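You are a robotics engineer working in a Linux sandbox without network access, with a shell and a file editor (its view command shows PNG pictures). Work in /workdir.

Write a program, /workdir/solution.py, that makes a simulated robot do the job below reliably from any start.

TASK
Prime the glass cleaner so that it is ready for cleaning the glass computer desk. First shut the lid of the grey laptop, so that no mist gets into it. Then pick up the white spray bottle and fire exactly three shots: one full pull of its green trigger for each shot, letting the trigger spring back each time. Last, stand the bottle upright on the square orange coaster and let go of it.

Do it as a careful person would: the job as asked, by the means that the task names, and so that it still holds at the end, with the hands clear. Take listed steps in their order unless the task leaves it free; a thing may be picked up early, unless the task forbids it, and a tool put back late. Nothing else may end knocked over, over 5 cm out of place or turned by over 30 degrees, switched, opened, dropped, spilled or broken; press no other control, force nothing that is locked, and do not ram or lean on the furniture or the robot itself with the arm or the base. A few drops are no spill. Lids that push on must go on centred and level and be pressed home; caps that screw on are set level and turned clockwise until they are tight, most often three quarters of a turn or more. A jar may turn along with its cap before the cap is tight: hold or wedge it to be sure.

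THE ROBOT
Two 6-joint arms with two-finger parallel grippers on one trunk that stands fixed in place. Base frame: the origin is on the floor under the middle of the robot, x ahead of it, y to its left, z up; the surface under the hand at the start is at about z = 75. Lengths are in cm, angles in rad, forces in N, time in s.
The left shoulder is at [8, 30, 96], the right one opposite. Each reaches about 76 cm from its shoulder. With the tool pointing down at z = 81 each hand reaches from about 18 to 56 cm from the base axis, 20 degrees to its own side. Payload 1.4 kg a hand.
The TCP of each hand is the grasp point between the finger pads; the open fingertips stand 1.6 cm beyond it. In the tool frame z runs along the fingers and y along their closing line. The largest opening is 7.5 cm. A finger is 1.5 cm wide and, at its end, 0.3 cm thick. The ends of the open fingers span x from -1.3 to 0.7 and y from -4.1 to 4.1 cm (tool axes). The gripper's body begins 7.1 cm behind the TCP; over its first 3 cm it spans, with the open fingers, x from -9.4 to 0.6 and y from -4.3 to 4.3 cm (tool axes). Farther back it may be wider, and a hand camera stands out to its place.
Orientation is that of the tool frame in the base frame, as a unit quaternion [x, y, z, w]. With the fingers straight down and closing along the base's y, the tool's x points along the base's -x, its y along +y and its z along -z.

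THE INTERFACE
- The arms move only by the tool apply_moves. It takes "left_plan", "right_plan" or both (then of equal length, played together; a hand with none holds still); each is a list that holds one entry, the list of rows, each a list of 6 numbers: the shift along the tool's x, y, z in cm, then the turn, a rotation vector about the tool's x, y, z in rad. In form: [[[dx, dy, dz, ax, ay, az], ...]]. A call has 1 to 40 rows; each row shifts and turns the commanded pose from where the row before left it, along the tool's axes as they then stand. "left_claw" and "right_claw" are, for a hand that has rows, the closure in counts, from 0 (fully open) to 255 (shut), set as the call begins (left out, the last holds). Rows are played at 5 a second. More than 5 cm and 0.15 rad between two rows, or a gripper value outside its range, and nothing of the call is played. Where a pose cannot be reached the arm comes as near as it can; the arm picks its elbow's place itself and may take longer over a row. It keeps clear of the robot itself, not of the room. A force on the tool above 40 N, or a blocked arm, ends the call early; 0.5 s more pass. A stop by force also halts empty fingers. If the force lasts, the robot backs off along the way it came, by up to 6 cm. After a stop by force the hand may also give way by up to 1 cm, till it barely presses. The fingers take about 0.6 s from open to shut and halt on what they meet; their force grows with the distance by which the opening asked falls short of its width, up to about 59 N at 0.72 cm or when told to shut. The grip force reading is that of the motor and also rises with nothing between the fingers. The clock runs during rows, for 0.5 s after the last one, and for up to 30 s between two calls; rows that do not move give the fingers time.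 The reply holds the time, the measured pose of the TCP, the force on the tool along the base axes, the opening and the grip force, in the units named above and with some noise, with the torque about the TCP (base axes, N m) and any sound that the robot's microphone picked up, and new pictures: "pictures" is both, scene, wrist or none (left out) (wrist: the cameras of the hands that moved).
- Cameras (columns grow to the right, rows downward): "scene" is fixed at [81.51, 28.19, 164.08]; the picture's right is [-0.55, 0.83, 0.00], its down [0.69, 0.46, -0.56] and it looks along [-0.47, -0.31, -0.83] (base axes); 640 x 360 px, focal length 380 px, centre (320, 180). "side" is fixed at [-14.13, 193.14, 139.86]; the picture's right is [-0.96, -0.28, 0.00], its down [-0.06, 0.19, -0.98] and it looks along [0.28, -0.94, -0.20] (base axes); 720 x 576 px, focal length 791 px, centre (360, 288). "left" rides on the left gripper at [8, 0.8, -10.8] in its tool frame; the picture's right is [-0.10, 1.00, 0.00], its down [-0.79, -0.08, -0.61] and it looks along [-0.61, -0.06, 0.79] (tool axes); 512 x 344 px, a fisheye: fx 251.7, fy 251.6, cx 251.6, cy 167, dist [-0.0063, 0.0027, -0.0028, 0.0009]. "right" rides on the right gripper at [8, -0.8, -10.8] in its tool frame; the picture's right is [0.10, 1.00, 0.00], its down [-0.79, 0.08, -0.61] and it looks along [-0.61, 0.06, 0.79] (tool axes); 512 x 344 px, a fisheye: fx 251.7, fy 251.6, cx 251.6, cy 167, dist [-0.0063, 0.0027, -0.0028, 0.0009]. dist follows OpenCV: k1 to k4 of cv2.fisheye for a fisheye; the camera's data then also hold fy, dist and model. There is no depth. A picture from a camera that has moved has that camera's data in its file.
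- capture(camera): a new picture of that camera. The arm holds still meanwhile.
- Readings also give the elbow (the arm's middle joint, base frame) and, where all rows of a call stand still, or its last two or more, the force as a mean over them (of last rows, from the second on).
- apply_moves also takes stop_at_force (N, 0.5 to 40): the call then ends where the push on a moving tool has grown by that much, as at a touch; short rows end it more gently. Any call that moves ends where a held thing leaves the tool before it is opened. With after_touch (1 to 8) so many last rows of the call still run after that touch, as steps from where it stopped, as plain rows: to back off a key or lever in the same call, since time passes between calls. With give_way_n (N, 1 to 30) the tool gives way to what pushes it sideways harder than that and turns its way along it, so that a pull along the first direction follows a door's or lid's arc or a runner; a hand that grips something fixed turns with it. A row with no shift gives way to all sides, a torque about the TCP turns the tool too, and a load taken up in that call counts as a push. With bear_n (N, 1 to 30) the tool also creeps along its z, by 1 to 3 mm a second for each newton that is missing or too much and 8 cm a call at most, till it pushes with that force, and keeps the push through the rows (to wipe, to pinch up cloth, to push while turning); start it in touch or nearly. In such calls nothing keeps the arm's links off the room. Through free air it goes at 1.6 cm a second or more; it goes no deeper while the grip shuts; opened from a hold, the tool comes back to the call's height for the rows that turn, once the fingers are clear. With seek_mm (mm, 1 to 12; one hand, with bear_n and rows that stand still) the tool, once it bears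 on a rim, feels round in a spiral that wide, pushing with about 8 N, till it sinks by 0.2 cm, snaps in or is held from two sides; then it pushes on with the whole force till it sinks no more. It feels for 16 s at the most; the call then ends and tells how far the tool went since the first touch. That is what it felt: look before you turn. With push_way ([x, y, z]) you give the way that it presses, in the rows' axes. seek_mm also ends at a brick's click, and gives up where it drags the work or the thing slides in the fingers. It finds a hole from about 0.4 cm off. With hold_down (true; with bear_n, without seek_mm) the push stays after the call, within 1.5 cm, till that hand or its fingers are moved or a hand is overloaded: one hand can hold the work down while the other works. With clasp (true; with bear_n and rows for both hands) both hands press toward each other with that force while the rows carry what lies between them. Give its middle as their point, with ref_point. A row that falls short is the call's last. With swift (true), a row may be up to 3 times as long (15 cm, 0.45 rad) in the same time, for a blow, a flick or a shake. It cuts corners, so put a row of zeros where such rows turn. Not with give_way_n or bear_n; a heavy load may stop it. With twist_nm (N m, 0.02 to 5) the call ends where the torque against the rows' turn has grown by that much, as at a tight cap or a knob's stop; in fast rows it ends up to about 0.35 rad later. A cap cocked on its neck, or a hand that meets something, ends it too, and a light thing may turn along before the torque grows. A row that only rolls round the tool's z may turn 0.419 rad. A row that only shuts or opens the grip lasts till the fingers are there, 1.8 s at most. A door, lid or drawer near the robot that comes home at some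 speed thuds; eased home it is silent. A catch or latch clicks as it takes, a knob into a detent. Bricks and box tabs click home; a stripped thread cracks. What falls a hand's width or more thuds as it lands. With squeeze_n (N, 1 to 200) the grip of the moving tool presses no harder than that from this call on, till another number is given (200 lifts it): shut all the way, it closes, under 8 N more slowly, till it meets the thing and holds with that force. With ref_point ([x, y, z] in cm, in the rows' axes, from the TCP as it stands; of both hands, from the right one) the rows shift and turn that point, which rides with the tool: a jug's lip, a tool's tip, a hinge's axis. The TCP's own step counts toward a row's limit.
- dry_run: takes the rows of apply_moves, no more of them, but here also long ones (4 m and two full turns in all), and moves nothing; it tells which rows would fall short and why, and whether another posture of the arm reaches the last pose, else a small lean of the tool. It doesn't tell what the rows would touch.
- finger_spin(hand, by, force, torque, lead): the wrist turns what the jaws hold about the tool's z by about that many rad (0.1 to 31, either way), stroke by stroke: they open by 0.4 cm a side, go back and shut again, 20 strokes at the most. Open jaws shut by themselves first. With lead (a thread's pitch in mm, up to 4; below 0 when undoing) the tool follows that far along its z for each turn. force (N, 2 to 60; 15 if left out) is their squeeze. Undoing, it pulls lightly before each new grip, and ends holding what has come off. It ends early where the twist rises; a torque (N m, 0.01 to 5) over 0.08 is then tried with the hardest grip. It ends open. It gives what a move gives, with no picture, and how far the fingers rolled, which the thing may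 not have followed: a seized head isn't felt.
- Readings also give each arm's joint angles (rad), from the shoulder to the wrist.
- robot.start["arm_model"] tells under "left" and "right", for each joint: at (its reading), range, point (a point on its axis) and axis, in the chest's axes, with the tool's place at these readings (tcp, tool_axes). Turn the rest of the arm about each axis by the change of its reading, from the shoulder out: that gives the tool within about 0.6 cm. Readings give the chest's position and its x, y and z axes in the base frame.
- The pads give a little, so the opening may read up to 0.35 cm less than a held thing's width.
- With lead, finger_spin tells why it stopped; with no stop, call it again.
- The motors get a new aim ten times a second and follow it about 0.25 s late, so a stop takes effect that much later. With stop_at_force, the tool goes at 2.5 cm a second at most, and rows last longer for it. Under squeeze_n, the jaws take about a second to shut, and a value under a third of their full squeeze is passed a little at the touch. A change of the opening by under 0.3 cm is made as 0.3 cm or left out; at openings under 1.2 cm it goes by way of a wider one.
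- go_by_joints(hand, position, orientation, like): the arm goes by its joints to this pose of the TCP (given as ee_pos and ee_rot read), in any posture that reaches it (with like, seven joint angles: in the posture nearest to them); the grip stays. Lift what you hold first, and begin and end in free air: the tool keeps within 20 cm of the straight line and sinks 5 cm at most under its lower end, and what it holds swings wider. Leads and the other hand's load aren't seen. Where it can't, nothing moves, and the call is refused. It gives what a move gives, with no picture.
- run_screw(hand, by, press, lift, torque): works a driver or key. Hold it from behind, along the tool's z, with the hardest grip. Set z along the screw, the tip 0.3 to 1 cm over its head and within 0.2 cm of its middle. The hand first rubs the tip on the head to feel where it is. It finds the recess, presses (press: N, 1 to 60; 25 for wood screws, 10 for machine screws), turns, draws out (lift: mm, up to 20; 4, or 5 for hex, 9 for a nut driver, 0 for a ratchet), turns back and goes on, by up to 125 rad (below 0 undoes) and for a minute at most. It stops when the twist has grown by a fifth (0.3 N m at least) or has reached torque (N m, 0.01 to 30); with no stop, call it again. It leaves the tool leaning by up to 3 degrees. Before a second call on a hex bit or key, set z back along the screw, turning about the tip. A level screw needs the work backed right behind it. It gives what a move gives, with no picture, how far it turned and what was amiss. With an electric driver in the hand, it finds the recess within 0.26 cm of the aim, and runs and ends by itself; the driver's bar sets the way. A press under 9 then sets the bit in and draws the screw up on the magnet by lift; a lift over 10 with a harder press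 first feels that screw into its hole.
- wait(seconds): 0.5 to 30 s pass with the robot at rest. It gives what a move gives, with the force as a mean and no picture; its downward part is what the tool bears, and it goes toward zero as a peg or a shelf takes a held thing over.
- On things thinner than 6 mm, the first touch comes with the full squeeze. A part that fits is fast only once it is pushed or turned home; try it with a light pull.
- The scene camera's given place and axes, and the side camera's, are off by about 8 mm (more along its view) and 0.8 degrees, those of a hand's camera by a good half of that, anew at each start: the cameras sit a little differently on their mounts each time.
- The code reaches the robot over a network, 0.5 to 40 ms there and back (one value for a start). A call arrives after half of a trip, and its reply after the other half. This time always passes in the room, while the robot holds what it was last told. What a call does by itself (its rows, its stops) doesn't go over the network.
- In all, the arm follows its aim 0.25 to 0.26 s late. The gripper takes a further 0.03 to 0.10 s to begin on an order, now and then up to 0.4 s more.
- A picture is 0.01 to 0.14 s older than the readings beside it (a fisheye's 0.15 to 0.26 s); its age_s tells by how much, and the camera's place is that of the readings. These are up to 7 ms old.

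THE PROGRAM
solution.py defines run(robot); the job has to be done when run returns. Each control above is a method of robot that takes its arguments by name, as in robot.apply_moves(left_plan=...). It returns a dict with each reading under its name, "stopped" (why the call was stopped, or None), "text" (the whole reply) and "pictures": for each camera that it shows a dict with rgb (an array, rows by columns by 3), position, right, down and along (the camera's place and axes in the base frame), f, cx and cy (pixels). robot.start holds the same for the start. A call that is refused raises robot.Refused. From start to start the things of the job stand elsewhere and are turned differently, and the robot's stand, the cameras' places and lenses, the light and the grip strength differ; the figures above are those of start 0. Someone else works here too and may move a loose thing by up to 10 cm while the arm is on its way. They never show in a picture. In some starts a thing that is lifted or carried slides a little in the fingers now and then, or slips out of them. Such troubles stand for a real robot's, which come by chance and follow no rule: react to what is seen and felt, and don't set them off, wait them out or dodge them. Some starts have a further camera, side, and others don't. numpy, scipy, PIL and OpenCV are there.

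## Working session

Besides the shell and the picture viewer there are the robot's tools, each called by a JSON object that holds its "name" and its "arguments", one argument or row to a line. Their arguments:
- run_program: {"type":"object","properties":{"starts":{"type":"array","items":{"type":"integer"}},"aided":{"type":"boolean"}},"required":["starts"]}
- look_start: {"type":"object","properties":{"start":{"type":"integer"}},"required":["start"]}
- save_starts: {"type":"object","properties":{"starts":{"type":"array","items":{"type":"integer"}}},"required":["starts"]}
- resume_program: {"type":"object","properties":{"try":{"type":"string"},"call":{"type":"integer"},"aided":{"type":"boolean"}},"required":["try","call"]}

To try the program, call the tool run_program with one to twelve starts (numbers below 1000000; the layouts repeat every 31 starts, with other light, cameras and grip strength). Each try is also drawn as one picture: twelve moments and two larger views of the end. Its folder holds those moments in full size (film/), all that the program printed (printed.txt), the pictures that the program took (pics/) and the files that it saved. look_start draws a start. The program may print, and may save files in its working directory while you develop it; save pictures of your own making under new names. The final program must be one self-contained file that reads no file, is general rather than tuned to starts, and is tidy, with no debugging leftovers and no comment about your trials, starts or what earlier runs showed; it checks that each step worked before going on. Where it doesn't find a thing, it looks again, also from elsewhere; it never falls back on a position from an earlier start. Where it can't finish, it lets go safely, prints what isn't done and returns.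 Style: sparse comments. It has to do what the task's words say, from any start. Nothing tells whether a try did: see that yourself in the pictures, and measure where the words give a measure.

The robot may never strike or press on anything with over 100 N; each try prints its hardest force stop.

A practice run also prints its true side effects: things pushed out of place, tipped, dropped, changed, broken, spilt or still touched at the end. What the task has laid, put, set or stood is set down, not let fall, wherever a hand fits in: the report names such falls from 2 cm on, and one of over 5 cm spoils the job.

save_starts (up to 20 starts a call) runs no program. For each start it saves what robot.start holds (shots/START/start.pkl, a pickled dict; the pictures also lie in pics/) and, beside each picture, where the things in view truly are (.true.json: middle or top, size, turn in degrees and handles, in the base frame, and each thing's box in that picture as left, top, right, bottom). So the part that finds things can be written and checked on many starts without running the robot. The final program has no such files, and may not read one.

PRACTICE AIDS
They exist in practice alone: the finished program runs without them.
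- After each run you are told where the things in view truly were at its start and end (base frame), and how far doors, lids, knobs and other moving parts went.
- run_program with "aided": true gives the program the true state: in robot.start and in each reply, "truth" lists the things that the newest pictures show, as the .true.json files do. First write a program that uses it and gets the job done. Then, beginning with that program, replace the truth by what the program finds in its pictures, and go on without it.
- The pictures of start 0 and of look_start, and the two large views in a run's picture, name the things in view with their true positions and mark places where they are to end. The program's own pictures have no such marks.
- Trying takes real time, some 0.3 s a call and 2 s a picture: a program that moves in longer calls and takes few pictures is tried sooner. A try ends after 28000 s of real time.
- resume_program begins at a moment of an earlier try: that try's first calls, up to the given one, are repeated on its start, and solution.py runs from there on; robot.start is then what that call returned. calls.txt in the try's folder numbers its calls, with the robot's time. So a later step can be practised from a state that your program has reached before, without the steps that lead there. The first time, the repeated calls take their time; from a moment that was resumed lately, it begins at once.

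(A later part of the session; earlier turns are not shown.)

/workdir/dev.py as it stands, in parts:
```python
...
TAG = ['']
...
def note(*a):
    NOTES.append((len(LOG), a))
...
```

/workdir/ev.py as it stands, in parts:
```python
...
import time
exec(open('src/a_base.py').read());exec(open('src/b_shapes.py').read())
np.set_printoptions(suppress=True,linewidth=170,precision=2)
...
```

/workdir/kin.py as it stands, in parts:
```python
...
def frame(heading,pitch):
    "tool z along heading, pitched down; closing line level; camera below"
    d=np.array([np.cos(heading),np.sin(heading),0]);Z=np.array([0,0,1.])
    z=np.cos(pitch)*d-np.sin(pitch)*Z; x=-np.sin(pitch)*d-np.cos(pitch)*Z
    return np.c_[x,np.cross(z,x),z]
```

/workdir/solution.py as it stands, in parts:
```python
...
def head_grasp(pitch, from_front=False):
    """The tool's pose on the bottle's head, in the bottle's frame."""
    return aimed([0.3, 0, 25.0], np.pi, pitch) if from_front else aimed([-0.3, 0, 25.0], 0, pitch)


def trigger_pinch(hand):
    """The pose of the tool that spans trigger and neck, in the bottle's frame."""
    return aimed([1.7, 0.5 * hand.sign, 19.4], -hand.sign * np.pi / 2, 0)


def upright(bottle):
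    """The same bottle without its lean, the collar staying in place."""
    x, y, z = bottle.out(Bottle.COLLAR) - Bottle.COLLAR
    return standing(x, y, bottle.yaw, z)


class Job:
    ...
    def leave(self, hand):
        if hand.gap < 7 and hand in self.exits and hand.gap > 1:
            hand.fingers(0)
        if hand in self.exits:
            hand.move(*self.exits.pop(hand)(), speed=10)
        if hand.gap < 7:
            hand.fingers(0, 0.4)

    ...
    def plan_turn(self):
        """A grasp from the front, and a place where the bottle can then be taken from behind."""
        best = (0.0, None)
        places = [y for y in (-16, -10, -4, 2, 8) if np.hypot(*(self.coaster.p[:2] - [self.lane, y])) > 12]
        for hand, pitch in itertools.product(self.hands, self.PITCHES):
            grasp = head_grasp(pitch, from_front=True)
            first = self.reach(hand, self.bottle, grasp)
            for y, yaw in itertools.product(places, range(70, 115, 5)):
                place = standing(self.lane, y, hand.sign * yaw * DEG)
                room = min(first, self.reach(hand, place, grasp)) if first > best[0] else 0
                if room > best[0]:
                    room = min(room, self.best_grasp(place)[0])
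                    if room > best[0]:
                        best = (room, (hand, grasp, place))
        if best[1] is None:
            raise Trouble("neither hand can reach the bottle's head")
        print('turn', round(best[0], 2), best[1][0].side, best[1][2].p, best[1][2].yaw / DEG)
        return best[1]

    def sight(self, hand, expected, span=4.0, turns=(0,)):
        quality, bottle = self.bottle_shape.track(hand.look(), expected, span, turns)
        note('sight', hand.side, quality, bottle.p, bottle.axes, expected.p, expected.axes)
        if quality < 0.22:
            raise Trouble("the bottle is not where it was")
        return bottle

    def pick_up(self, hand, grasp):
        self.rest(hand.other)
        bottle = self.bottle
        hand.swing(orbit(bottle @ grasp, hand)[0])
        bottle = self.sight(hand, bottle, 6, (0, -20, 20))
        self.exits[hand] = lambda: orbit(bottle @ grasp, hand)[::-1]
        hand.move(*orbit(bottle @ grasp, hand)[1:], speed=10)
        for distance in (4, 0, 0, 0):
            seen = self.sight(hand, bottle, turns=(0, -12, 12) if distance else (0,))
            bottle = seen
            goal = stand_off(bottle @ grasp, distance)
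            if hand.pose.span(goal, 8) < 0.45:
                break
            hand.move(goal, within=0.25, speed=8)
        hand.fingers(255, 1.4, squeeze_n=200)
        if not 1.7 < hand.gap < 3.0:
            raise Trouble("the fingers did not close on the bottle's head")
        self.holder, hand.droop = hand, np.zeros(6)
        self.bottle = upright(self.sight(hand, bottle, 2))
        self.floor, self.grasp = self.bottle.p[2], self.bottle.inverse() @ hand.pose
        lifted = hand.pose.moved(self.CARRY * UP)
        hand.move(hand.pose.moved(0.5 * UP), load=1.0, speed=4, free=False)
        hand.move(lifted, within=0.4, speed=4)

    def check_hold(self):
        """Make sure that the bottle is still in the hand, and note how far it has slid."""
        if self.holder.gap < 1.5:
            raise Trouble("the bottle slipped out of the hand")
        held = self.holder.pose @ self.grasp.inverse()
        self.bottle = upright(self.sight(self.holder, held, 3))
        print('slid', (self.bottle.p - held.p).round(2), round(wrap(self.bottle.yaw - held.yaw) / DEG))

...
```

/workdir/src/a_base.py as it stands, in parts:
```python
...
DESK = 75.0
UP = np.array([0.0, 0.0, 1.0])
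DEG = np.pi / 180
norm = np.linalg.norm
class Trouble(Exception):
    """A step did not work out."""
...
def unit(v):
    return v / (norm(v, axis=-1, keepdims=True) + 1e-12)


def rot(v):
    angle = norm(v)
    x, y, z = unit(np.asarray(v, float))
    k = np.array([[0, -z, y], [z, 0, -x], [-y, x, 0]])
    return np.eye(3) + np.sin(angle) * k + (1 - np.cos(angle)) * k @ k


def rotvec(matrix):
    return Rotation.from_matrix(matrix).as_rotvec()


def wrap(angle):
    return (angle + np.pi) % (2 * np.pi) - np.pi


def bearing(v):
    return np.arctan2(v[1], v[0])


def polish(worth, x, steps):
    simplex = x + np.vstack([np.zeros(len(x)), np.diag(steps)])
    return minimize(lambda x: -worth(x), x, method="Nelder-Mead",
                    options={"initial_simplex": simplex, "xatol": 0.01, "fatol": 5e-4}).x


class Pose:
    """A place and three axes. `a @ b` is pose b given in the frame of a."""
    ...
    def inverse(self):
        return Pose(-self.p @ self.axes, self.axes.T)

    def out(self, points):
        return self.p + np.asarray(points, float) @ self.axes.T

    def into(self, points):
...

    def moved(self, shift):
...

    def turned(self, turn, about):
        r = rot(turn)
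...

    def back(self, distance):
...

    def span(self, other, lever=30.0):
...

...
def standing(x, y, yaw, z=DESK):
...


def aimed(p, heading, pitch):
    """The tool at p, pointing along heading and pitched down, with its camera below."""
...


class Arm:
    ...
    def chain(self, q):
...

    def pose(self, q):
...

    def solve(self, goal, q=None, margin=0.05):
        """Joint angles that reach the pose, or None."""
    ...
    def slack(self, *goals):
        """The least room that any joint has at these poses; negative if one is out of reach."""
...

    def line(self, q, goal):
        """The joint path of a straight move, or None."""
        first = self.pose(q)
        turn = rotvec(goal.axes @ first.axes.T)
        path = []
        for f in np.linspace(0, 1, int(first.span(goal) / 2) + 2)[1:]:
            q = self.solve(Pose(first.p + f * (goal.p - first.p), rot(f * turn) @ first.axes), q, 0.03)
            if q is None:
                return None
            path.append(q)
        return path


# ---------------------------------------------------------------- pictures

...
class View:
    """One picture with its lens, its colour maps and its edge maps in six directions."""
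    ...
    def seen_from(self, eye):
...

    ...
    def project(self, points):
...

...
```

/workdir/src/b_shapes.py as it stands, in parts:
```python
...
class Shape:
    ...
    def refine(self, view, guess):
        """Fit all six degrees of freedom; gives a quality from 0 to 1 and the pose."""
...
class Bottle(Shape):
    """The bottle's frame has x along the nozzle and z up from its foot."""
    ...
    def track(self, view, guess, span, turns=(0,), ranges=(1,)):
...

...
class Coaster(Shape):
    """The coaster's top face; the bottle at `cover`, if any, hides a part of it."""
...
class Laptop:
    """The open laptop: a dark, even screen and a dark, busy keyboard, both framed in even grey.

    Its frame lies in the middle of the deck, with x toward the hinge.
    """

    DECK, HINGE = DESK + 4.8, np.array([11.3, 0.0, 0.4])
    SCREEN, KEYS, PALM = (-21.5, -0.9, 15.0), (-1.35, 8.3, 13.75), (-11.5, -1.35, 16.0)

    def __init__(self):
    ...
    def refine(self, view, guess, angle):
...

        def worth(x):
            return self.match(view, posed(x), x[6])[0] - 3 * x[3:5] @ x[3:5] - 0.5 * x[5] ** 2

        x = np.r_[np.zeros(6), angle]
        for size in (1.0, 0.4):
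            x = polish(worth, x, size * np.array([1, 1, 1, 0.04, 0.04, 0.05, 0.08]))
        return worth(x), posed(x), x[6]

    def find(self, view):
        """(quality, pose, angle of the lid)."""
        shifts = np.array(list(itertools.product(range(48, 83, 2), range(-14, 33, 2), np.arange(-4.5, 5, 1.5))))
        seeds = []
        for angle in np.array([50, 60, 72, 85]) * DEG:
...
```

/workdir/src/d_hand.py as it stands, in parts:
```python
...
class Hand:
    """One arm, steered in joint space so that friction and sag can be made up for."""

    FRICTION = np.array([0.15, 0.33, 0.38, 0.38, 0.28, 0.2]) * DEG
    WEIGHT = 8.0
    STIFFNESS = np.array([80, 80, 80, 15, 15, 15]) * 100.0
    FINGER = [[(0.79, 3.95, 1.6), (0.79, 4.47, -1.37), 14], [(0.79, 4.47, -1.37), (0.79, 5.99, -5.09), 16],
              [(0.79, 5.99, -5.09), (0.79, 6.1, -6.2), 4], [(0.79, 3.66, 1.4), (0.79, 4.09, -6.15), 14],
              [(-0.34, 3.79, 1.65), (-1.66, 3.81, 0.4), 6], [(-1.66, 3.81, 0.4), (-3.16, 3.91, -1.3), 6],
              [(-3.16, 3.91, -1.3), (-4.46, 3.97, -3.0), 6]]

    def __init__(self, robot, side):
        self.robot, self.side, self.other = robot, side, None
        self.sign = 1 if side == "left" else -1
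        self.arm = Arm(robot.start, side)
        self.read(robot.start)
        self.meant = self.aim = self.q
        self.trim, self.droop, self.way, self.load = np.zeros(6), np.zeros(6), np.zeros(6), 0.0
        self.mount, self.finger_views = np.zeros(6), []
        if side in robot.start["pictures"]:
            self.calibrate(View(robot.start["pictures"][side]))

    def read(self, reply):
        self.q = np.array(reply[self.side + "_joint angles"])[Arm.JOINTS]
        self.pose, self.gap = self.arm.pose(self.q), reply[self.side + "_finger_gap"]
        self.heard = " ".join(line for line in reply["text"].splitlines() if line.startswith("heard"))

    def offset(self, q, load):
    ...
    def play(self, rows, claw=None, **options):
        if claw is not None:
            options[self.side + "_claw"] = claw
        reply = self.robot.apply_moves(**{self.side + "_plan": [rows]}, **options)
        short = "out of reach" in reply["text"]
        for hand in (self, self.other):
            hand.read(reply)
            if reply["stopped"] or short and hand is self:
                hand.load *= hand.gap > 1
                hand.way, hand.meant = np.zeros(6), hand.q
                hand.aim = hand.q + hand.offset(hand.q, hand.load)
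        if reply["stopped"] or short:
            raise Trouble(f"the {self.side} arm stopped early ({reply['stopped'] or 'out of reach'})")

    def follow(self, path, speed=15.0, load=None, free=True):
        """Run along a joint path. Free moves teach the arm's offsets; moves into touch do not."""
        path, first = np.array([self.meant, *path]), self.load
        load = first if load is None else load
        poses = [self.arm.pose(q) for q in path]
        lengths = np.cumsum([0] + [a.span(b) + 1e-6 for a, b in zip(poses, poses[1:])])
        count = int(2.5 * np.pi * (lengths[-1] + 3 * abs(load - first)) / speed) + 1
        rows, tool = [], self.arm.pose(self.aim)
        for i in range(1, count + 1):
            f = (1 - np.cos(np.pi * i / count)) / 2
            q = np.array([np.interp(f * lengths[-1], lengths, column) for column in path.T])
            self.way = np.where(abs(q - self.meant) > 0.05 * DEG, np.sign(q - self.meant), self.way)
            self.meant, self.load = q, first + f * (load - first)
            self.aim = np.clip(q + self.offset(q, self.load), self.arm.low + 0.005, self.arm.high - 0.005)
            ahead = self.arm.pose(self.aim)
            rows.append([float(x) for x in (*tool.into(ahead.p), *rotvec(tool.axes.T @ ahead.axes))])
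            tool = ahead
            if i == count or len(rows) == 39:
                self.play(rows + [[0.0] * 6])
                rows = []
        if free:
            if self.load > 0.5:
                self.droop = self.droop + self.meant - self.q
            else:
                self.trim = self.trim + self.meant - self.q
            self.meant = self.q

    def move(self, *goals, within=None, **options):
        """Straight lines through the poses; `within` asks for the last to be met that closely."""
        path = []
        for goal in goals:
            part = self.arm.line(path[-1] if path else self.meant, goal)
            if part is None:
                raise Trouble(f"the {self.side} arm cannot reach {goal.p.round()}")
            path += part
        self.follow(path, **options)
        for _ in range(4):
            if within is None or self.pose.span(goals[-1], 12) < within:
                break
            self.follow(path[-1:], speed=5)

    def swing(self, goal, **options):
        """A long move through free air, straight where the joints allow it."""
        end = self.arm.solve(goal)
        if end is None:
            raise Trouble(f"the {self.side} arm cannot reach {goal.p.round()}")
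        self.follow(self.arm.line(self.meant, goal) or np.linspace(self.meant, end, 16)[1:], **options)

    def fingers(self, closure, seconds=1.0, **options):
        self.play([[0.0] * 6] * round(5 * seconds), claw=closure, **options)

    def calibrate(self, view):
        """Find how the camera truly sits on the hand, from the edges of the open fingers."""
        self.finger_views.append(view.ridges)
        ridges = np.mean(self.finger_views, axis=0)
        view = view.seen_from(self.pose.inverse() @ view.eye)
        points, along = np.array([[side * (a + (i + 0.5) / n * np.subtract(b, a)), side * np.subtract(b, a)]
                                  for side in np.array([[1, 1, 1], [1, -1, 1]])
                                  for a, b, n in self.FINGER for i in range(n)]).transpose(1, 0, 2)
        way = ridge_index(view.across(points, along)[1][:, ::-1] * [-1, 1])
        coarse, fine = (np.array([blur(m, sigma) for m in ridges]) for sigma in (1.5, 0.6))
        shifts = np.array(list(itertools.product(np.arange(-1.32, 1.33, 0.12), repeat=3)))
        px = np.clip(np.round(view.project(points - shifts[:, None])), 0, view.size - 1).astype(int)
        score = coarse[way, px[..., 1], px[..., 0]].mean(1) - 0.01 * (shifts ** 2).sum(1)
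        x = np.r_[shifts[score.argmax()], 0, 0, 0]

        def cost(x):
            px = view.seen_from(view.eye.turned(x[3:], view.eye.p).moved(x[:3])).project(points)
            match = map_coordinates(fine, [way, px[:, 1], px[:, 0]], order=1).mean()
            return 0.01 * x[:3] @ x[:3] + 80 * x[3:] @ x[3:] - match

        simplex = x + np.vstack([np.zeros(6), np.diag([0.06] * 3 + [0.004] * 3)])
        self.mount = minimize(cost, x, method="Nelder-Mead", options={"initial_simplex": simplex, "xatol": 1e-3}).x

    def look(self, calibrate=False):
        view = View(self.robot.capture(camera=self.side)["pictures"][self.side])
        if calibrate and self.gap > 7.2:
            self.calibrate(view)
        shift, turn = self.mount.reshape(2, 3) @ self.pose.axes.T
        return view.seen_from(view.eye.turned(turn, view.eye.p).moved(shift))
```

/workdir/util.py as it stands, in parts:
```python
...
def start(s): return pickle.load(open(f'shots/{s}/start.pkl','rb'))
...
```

```bash
cd /workdir; python - <<'E'
s=open('src/a_base.py').read()
a=s.index('    def line(self');b=s.index('# ---------------------------------------------------------------- pictures')
s=s[:a]+'''    def route(self, q, goals):
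        """The joint path of straight moves through the poses as far as it goes, and whether that is all the way."""
        path = [q]
        for goal in goals:
            first = self.pose(path[-1])
            turn = rotvec(goal.axes @ first.axes.T)
            for f in np.linspace(0, 1, int(first.span(goal) / 2) + 2)[1:]:
                q = self.solve(Pose(first.p + f * (goal.p - first.p), rot(f * turn) @ first.axes), path[-1], 0.03)
                if q is None:
                    return path, False
                path.append(q)
        return path, True


'''+s[b:]
open('src/a_base.py','w').write(s)

s=open('src/d_hand.py').read()
a=s.index('    def move(');b=s.index('    def calibrate(')
s=s[:a]+'''    def move(self, *goals, within=None, **options):
        """Straight lines through the poses; `within` asks for the last to be met that closely."""
        path, whole = self.arm.route(self.meant, goals)
        if not whole:
            raise Trouble(f"the {self.side} arm cannot reach {goals[-1].p.round()}")
        self.follow(path, **options)
        for _ in range(4):
            if within is None or self.pose.span(goals[-1], 10) < within:
                break
            self.follow([self.meant, path[-1]], speed=5)

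    def swing(self, *choices):
        """A long move through free air to the first pose in reach, straight if the joints allow it."""
        for goal in choices:
            end = self.arm.solve(goal)
            if end is not None:
                path, whole = self.arm.route(self.meant, [goal])
                return self.follow(path if whole else np.linspace(self.meant, end, 16))
        raise Trouble(f"the {self.side} arm cannot reach {choices[0].p.round()}")

    def withdraw(self):
        """Leave the work by the first of the noted ways that is in reach, or by the last as far as it goes."""
        if self.ways_out:
            routes = [self.arm.route(self.meant, way) for way in self.ways_out]
            self.follow(next((path for path, whole in routes if whole), routes[-1][0]), speed=9, load=0.0)
        self.ways_out = []

    def fingers(self, closure, seconds=1.0, **options):
        self.play([[0.0] * 6] * round(5 * seconds), claw=closure, **options)

'''+s[b:]
s=s.replace("path, first = np.array([self.meant, *path]), self.load","path, first = np.array(path), self.load")
s=s.replace('"""Run along a joint path. Free','"""Run along a joint path that starts at self.meant. Free')
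s=s.replace('''        self.heard = " ".join(line for line in reply["text"].splitlines() if line.startswith("heard"))
''','''
    def listen(self, reply):
        self.clicks += any("click" in line for line in reply["text"].splitlines() if line.startswith("heard"))
        return reply
''')
s=s.replace('reply = self.robot.apply_moves(**{self.side + "_plan": [rows]}, **options)','reply = self.listen(self.robot.apply_moves(**{self.side + "_plan": [rows]}, **options))')
s=s.replace('''        self.mount, self.finger_views = np.zeros(6), []
''','''        self.mount, self.finger_views = np.zeros(6), []
        self.ways_out, self.clicks = [], 0
''')
a=s.index('        def cost(x):');b=s.index('        shift, turn = self.mount')
s=s[:a]+'''        def worth(x):
            px = view.seen_from(view.eye.turned(x[3:] / 100, view.eye.p).moved(x[:3])).project(points)
            match = map_coordinates(fine, [way, px[:, 1], px[:, 0]], order=1).mean()
            return match - 0.01 * x[:3] @ x[:3] - 0.008 * x[3:] @ x[3:]

        self.mount = polish(worth, x, [0.06] * 3 + [0.4] * 3) / [1, 1, 1, 100, 100, 100]

    def look(self, calibrate=False):
        view = View(self.listen(self.robot.capture(camera=self.side))["pictures"][self.side])
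        if calibrate and self.gap > 7.2 and len(self.finger_views) < 6:
            self.calibrate(view)
'''+s[b:]
s=s.replace("[0.15, 0.33, 0.38, 0.38, 0.28, 0.2]","[0.15, 0.4, 0.42, 0.35, 0.3, 0.2]")
open('src/d_hand.py','w').write(s)
E
cat > src/e_job.py <<'E'
# ---------------------------------------------------------------- the job

def head_grasp(pitch, from_front=False):
    """The tool's pose on the bottle's head, in the bottle's frame."""
    return aimed([0.3, 0, 25.0], np.pi, pitch) if from_front else aimed([-0.3, 0, 25.0], 0, pitch)


def trigger_pinch(hand):
    """The pose of the tool that spans trigger and neck, in the bottle's frame."""
    return aimed([1.7, 0.5 * hand.sign, 19.4], -hand.sign * np.pi / 2, 0)


def stand_off(tool, distance):
    return tool.moved(distance * (0.2 * UP - unit(tool.axes[:, 2] * [1, 1, 0])))


def orbit(hand, tool):
    """The way to a grasp: from above on the arm's own side, round the bottle, to just before the head."""
    off = wrap(bearing(tool.axes[:, 2]) - bearing(tool.p - hand.arm.points[0]))
    detour = np.clip(off, -35 * DEG, 35 * DEG) - off
    return [stand_off(tool, 10).turned(detour * f * UP, tool.p).moved(6 * f * UP) for f in (1, 2 / 3, 1 / 3, 0)]


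def ways_from_head(hand, tool):
    low = orbit(hand, tool)[::-1]
    return [[tool.moved(5 * UP), low[-1]], low]


def upright(bottle, z=None):
    """The same bottle without its lean, the collar staying in place."""
    foot = bottle.out(Bottle.COLLAR) - Bottle.COLLAR
    return standing(foot[0], foot[1], bottle.yaw, foot[2] if z is None else z)


def apart(a, b):
    return norm((a.p - b.p)[:2])


class Job:
    SHOTS = 3
    HOVER, CARRY, SPRAY = 2.0, 3.0, 4.0
    PITCHES = np.array([40, 30]) * DEG

    def __init__(self, robot):
        self.robot = robot
        self.hands = left, right = Hand(robot, "left"), Hand(robot, "right")
        left.other, right.other = right, left
        self.bottle_shape, self.laptop_shape = Bottle(), Laptop()
        self.laptop = self.bottle = self.coaster = None
        self.holder = self.grasp = self.floor = None
        self.awake = self.lid_shut = self.placed = False

    @property
    def shots(self):
        """The trigger clicks once at the end of each full pull."""
        return sum(hand.clicks for hand in self.hands) if self.lid_shut else 0

    @property
    def lane(self):
        """The x of the free strip of desk in front of the laptop."""
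        return self.laptop.p[0] - 24

    # ---- looking

    def rest(self, hand):
        hand.swing(aimed([30, 40 * hand.sign, 109], 5 * DEG * hand.sign, 50 * DEG))

    def wake(self):
        for hand in self.hands:
            hand.move(hand.pose.moved([0, 7 * hand.sign, 0]), speed=10)
            self.rest(hand)
            hand.look(calibrate=True)
        self.awake = True

    def fixed_views(self, camera):
        if camera in self.robot.start["pictures"]:
            yield View(self.robot.capture(camera=camera)["pictures"][camera])

    def hand_views(self, hands, stations):
        for (y, heading, pitch), hand in itertools.product(stations, hands):
            if norm(hand.other.pose.p[1]) < 30:
                self.rest(hand.other)
            hand.swing(aimed([31, y * hand.sign, 109], -heading * DEG * hand.sign, pitch * DEG))
            yield hand.look(calibrate=True)

    def desk_views(self):
        yield from self.fixed_views("scene")
        yield from self.hand_views(self.hands, [(22, 30, 57)])
        yield from self.fixed_views("side")
        yield from self.hand_views(self.hands, [(32, 25, 52), (12, 50, 60), (24, 0, 60)])
        for hand in self.hands:
            self.rest(hand)
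        yield from self.fixed_views("scene")

    def find(self, what, finder, views, sure, likely):
        """Look from one place after another till a fit is sure; else take the best if it is likely."""
        best = (0.0,)
        for view in views:
            best = max(best, finder(view), key=lambda hit: hit[0])
            note("find", what, best[0])
            if best[0] >= sure:
                break
        if best[0] < likely:
            raise Trouble(f"I cannot find the {what}")
        return best[1:]

    def find_bottle(self):
        bottle, = self.find("bottle standing on the desk", self.bottle_shape.find, self.desk_views(), 0.52, 0.42)
        self.bottle = upright(bottle, DESK)

    def find_coaster(self):
        shape = Coaster(self.bottle_shape, self.bottle)
        self.coaster, = self.find("coaster", shape.find, self.desk_views(), 0.7, 0.45)

    def sight(self, hand, expected, span, turns=(0,), calibrate=False):
        """The bottle as this hand's camera sees it, near where it is expected."""
        for ranges in ((1,), (0.85, 1, 1.18)):
            quality, bottle = self.bottle_shape.track(hand.look(calibrate), expected, span, turns, ranges)
            note("sight", hand.side, quality, bottle.p, bottle.axes, expected.p, expected.axes)
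            if quality > 0.3:
                return bottle
        raise Trouble("the bottle is not where it was")

    # ---- the lid

    def shut_lid(self):
        stations = [(22, 25, 50), (16, 5, 42), (30, 20, 42)]
        views = itertools.chain(*(self.hand_views([hand], stations) for hand in self.hands))
        self.laptop, angle = self.find("open laptop", self.laptop_shape.find, views, 0.5, 0.35)
        self.laptop = standing(*self.laptop.p[:2], np.clip(self.laptop.yaw / 2, -0.3, 0.3), Laptop.DECK)
        hand = self.hands[int(self.laptop.p[1] < 0)]
        if norm(hand.other.pose.p[1]) < 30:
            self.rest(hand.other)
        for radius in (18.5, 15.5):
            if self.push_lid(hand, angle, radius):
                view = next(self.hand_views([hand], stations))
                if self.laptop_shape.refine(view, self.laptop, angle)[0] < 0.3:
                    self.lid_shut = True
                    hand.clicks = hand.other.clicks = 0
                    return self.rest(hand)
        raise Trouble("the lid did not shut")

    def push_lid(self, hand, angle, radius):
        """Ease the lid down with the shut fingers; tells whether they came to rest at the height of a shut lid."""
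        hinge = self.laptop @ Pose(Laptop.HINGE + [0, 9 * hand.sign, 0], np.eye(3))

        def on_lid(a):
            return hinge @ aimed(rot([0, a, 0]) @ [-radius, 0, 2], 0, np.interp(a / DEG, [0, 60], [58, 22]) * DEG)

        edge = rot([0, angle, 0]) @ [-23, 0, 0]
        before = hinge @ aimed([edge[0] - 14, 0, 28], 0, 30 * DEG)
        hand.fingers(255, 0.4, squeeze_n=20)
        hand.swing(before)
        hand.ways_out = [[before]]
        hand.move(hinge @ aimed(edge + [22 - radius, 0, 5], 0, 18 * DEG))
        hand.move(*map(on_lid, np.linspace(angle - 5 * DEG, 15 * DEG, 5)), speed=7, free=False)
        hand.move(*map(on_lid, np.array([5, -3, -10]) * DEG), speed=0.9, free=False)
        height = hinge.into(hand.pose.p)[2]
        note("lid", hinge.into(hand.pose.p))
        hand.move(on_lid(14 * DEG), speed=4, free=False)
        hand.withdraw()
        hand.fingers(0, 0.6)
        return 0.6 < height < 3.6

    # ---- holding the bottle

    def room(self, hand, bottle, grasp):
        tool = bottle @ grasp
        way = orbit(hand, tool)
        return hand.arm.slack(way[0], way[-1], tool, tool.moved(self.CARRY * UP))

    def best_grasp(self, bottle):
        options = [(min(0.4, self.room(hand, bottle, head_grasp(pitch))), hand, head_grasp(pitch))
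                   for hand in self.hands[::-1] for pitch in self.PITCHES]
        return max(options, key=lambda option: option[0])

    def plan_turn(self):
        """A grasp from the front, and a place where the bottle can then be taken from behind."""
        best, plan = 0.0, None
        for hand, pitch in itertools.product(self.hands, self.PITCHES):
            grasp = head_grasp(pitch, from_front=True)
            first = min(0.35, self.room(hand, self.bottle, grasp))
            for y, yaw in itertools.product((-10, -4, -16, 2, 8, 14), range(70, 115, 5)):
                place = standing(self.lane, y, hand.sign * yaw * DEG)
                room = min(first, self.room(hand, place, grasp)) if first > best and apart(place, self.coaster) > 13 else 0
                if room > best:
                    room = min(room, self.best_grasp(place)[0])
                if room > best:
                    best, plan = room, (hand, grasp, place)
        if plan is None:
            raise Trouble("neither hand can reach the bottle's head")
        note("turn", best, plan[0].side, plan[2].p, plan[2].yaw)
        return plan

    def take_bottle(self):
        """Pick the bottle up from behind its head, having turned it round first if it points at the robot."""
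        for _ in range(3):
            self.find_bottle()
            self.find_coaster()
            room, hand, grasp = self.best_grasp(self.bottle)
            if room > 0.12:
                return self.pick_up(hand, grasp)
            hand, grasp, place = self.plan_turn()
            self.pick_up(hand, grasp)
            self.carry(place, self.HOVER)
            self.set_down()
        raise Trouble("the bottle will not turn within reach")

    def pick_up(self, hand, grasp):
        if norm(hand.other.pose.p[1]) < 30:
            self.rest(hand.other)
        hand.swing(orbit(hand, self.bottle @ grasp)[0])
        bottle = self.sight(hand, self.bottle, 6, (0, -20, 20), calibrate=True)
        hand.ways_out = ways_from_head(hand, bottle @ grasp)
        hand.move(*orbit(hand, bottle @ grasp)[1:], speed=10)
        for distance in (4, 0, 0, 0, None):
            bottle, before = self.sight(hand, bottle, 4, (0, -12, 12)), bottle
            if distance is None or apart(upright(bottle), upright(before)) > 3:
                raise Trouble("the bottle was moved")
            goal = stand_off(bottle @ grasp, distance)
            if distance == 0 and hand.pose.span(goal, 5) < 0.55:
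                break
            hand.move(goal, within=0.25, speed=8)
        hand.ways_out = ways_from_head(hand, hand.pose)
        hand.fingers(255, 1.4, squeeze_n=200)
        if not 1.7 < hand.gap < 3.0:
            raise Trouble("the fingers did not close on the bottle's head")
        self.bottle = upright(self.sight(hand, bottle, 2))
        self.holder, self.floor, self.grasp = hand, self.bottle.p[2], self.bottle.inverse() @ hand.pose
        hand.droop = np.zeros(6)
        hand.move(self.tool_at(self.bottle, 0.5), load=1.0, speed=4, free=False)
        hand.move(self.tool_at(self.bottle, self.CARRY), within=0.4, speed=4)
        self.check_hold()

    def tool_at(self, place, height):
        return standing(place.p[0], place.p[1], place.yaw, self.floor + height) @ self.grasp

    def check_hold(self):
        """Make sure that the bottle is still in the hand, and allow for how far it has slid."""
        hand = self.holder
        if hand.gap < 1.5:
            raise Trouble("the bottle slipped out of the hand")
        seen = self.sight(hand, hand.pose @ self.grasp.inverse(), 3)
        collar = hand.pose.into(seen.out(Bottle.COLLAR))
        note("slid", self.grasp.out(collar) - Bottle.COLLAR)
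        self.grasp = Pose(Bottle.COLLAR - self.grasp.axes @ collar, self.grasp.axes)
        self.bottle = upright(hand.pose @ self.grasp.inverse())

    def carry(self, place, height):
        route, here = [], self.bottle
        for f in (1 / 4, 1 / 2, 3 / 4) if apart(here, place) > 4 else ():
            x, y, _ = here.p + f * (place.p - here.p)
            route.append(self.tool_at(standing(min(x, self.lane + 1), y, here.yaw + f * wrap(place.yaw - here.yaw)), self.CARRY))
        self.holder.move(*route, self.tool_at(place, height), speed=8, within=0.35)
        self.check_hold()

    def set_down(self, height=0.0):
        """Lower the bottle till the hand stops sinking, hand its weight over, let go and leave."""
        hand = self.holder
        hand.move(self.tool_at(self.bottle, height - 0.2), speed=2.5, free=False)
        for _ in range(4):
            hand.move(self.tool_at(self.bottle, height - 0.2), load=0.0, speed=2.5, free=False)
            short = hand.pose.p[2] - hand.arm.pose(hand.meant).p[2]
            note("down", short)
            if short > -0.4:
                break
            height += short
        self.let_go(hand)

    def let_go(self, hand):
        hand.ways_out, self.holder = ways_from_head(hand, hand.pose), None
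        hand.fingers(0)
        hand.withdraw()
        self.rest(hand)

    # ---- spraying

    def plan_spray(self):
        holder, helper = self.holder, self.holder.other

        def worth(place):
            pinch = place.moved(self.SPRAY * UP) @ trigger_pinch(helper)
            room = min(0.3, helper.arm.slack(pinch, pinch.back(13)), holder.arm.slack(self.tool_at(place, self.SPRAY)))
            return room - 0.04 * (apart(place, self.coaster) < 12) - 0.001 * apart(place, self.bottle)

        return max((standing(self.lane, y, -holder.sign * yaw * DEG)
                    for y in range(-20, 21, 4) for yaw in range(10, 61, 10)), key=worth)

    def spray(self):
        self.carry(self.plan_spray(), self.SPRAY)
        hand = self.holder.other
        pinch, bottle = trigger_pinch(hand), self.bottle
        hand.swing(*((bottle @ pinch).back(distance).moved(UP) for distance in (13, 11, 9)))
        hand.ways_out = [[(bottle @ pinch).back(13)]]
        for distance in (8, 4, 4, 4, 4):
            bottle = self.sight(hand, bottle, 4, calibrate=distance > 4)
            goal = (bottle @ pinch).back(distance)
            if distance == 4 and hand.pose.span(goal, 6) < 0.3:
                break
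            hand.move(goal, within=0.15, speed=7)
        hand.ways_out = [[(bottle @ pinch).back(13)]]
        hand.move(bottle @ pinch, within=0.3, speed=4)
        for _ in range(self.SHOTS + 4):
            if self.shots >= self.SHOTS:
                return hand.withdraw()
            bottle = self.sight(hand, bottle, 2)
            off = pinch.into(bottle.into(hand.pose.p))
            note("pinch", off)
            if (abs(off) > [0.65, 0.9, 0.7]).any():
                hand.move(bottle @ pinch, within=0.3, speed=3)
            else:
                self.fire(hand)
        raise Trouble("the fingers do not settle round the trigger")

    def fire(self, hand):
        before = self.shots
        hand.fingers(255, 1.6, squeeze_n=30)
        note("gap", hand.gap)
        hand.fingers(0, 1.4)
        if self.shots == before:
            raise Trouble("the trigger did not click")
        if self.holder.gap < 1.5:
            raise Trouble("the bottle slipped out of the hand")

    # ---- placing

    def coaster_views(self, hand):
        yield from self.fixed_views("scene")
        for heading in np.array([55, 35, 70]) * -hand.sign * DEG:
            over = aimed([*self.coaster.p[:2], 104], heading, 52 * DEG)
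            station = over.moved(-26 * rot(heading * UP)[:, 0])
            if hand.arm.slack(station) > 0.1:
                hand.swing(station)
                yield hand.look()
        self.rest(hand)
        yield from self.fixed_views("side")

    def miss(self, hand, height):
        """The bottle and the level way from its foot to the coaster's middle, both from one picture."""
        def measure(view):
            quality, bottle = self.bottle_shape.track(view, self.bottle, 5, (0, -12, 12))
            other, coaster = Coaster(self.bottle_shape, bottle).find(view)
            if coaster is None:
                return (0.0,)
            ray = unit(bottle.p - view.eye.p)
            foot = bottle.p + ray * (coaster.p[2] + height - bottle.p[2]) * ray[2] / (ray[2] ** 2 + 0.1)
            note("miss", quality, other, (coaster.p - foot) * [1, 1, 0], bottle.tilt / DEG)
            return min(quality / 0.5, other / 0.6), bottle, (coaster.p - foot) * [1, 1, 0]

        return self.find("bottle and the coaster together", measure, self.coaster_views(hand), 1.0, 0.7)

    def place(self):
        holder, helper = self.holder, self.holder.other
        self.rest(helper)
        for attempt in range(6):
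            _, way = self.miss(helper, self.bottle.p[2] - self.floor - Coaster.THICKNESS)
            if attempt > 0 and norm(way) < 0.5 + 0.15 * attempt:
                break
            self.coaster = place = self.bottle.moved(way)
            if norm(way) > 3:
                self.rest(helper)
                places = [standing(*place.p[:2], -holder.sign * yaw * DEG) for yaw in range(0, 91, 10)]
                place = max(places, key=lambda place: self.room(holder, place, self.grasp))
            self.carry(place, self.HOVER)
        self.set_down(Coaster.THICKNESS)
        self.bottle = upright(self.bottle, DESK + Coaster.THICKNESS)
        bottle, way = self.miss(helper, 0.0)
        self.rest(helper)
        if norm(way) > 2.0 or bottle.tilt > 8 * DEG:
            raise Trouble("the bottle does not stand in the middle of the coaster")
        self.placed = True

    # ---- the whole

    def recover(self):
        """Get back to free hands, with the bottle standing."""
        for hand in self.hands:
            if hand is not self.holder and hand.ways_out:
                hand.fingers(0)
                hand.withdraw()
                self.rest(hand)
        if self.holder is not None:
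            if self.holder.gap > 1.5:
                self.bottle = upright(self.holder.pose @ self.grasp.inverse())
                self.set_down()
            else:
                self.let_go(self.holder)

    def work(self):
        if not self.awake:
            self.wake()
        if not self.lid_shut:
            TAG[0] = "lid"
            self.shut_lid()
        TAG[0] = "take"
        self.take_bottle()
        if self.shots < self.SHOTS:
            TAG[0] = "spray"
            self.spray()
        TAG[0] = "place"
        self.place()

    def left_to_do(self):
        steps = {"the laptop's lid is not shut": self.lid_shut,
                 f"{self.shots} of {self.SHOTS} shots are fired": self.shots == self.SHOTS,
                 "the bottle is not on the coaster": self.placed}
        return [step for step, done in steps.items() if not done]


def run(robot):
    job = Job(robot)

    def attempt(step):
        try:
            step()
        except (Trouble, robot.Refused) as trouble:
            print(f"Setback: {trouble}.")
            return False
        return True

    for _ in range(7):
        if attempt(job.work):
            break
        any(attempt(job.recover) for _ in range(3))
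    undone = job.left_to_do()
    print(f"Not done: {'; '.join(undone)}." if undone else "Done.")
E
cat > build.sh <<'E'
cat src/a_base.py src/b_shapes.py src/d_hand.py src/e_job.py > /tmp/all.py
if [ "$1" = final ]; then grep -v -E '^\s*(note\(|TAG\[0\] =)' /tmp/all.py > solution.py; else cat /tmp/all.py dev.py > solution.py; fi
python -c "import solution"; wc -l solution.py
E
sh build.sh
```

```text
1119 solution.py
```

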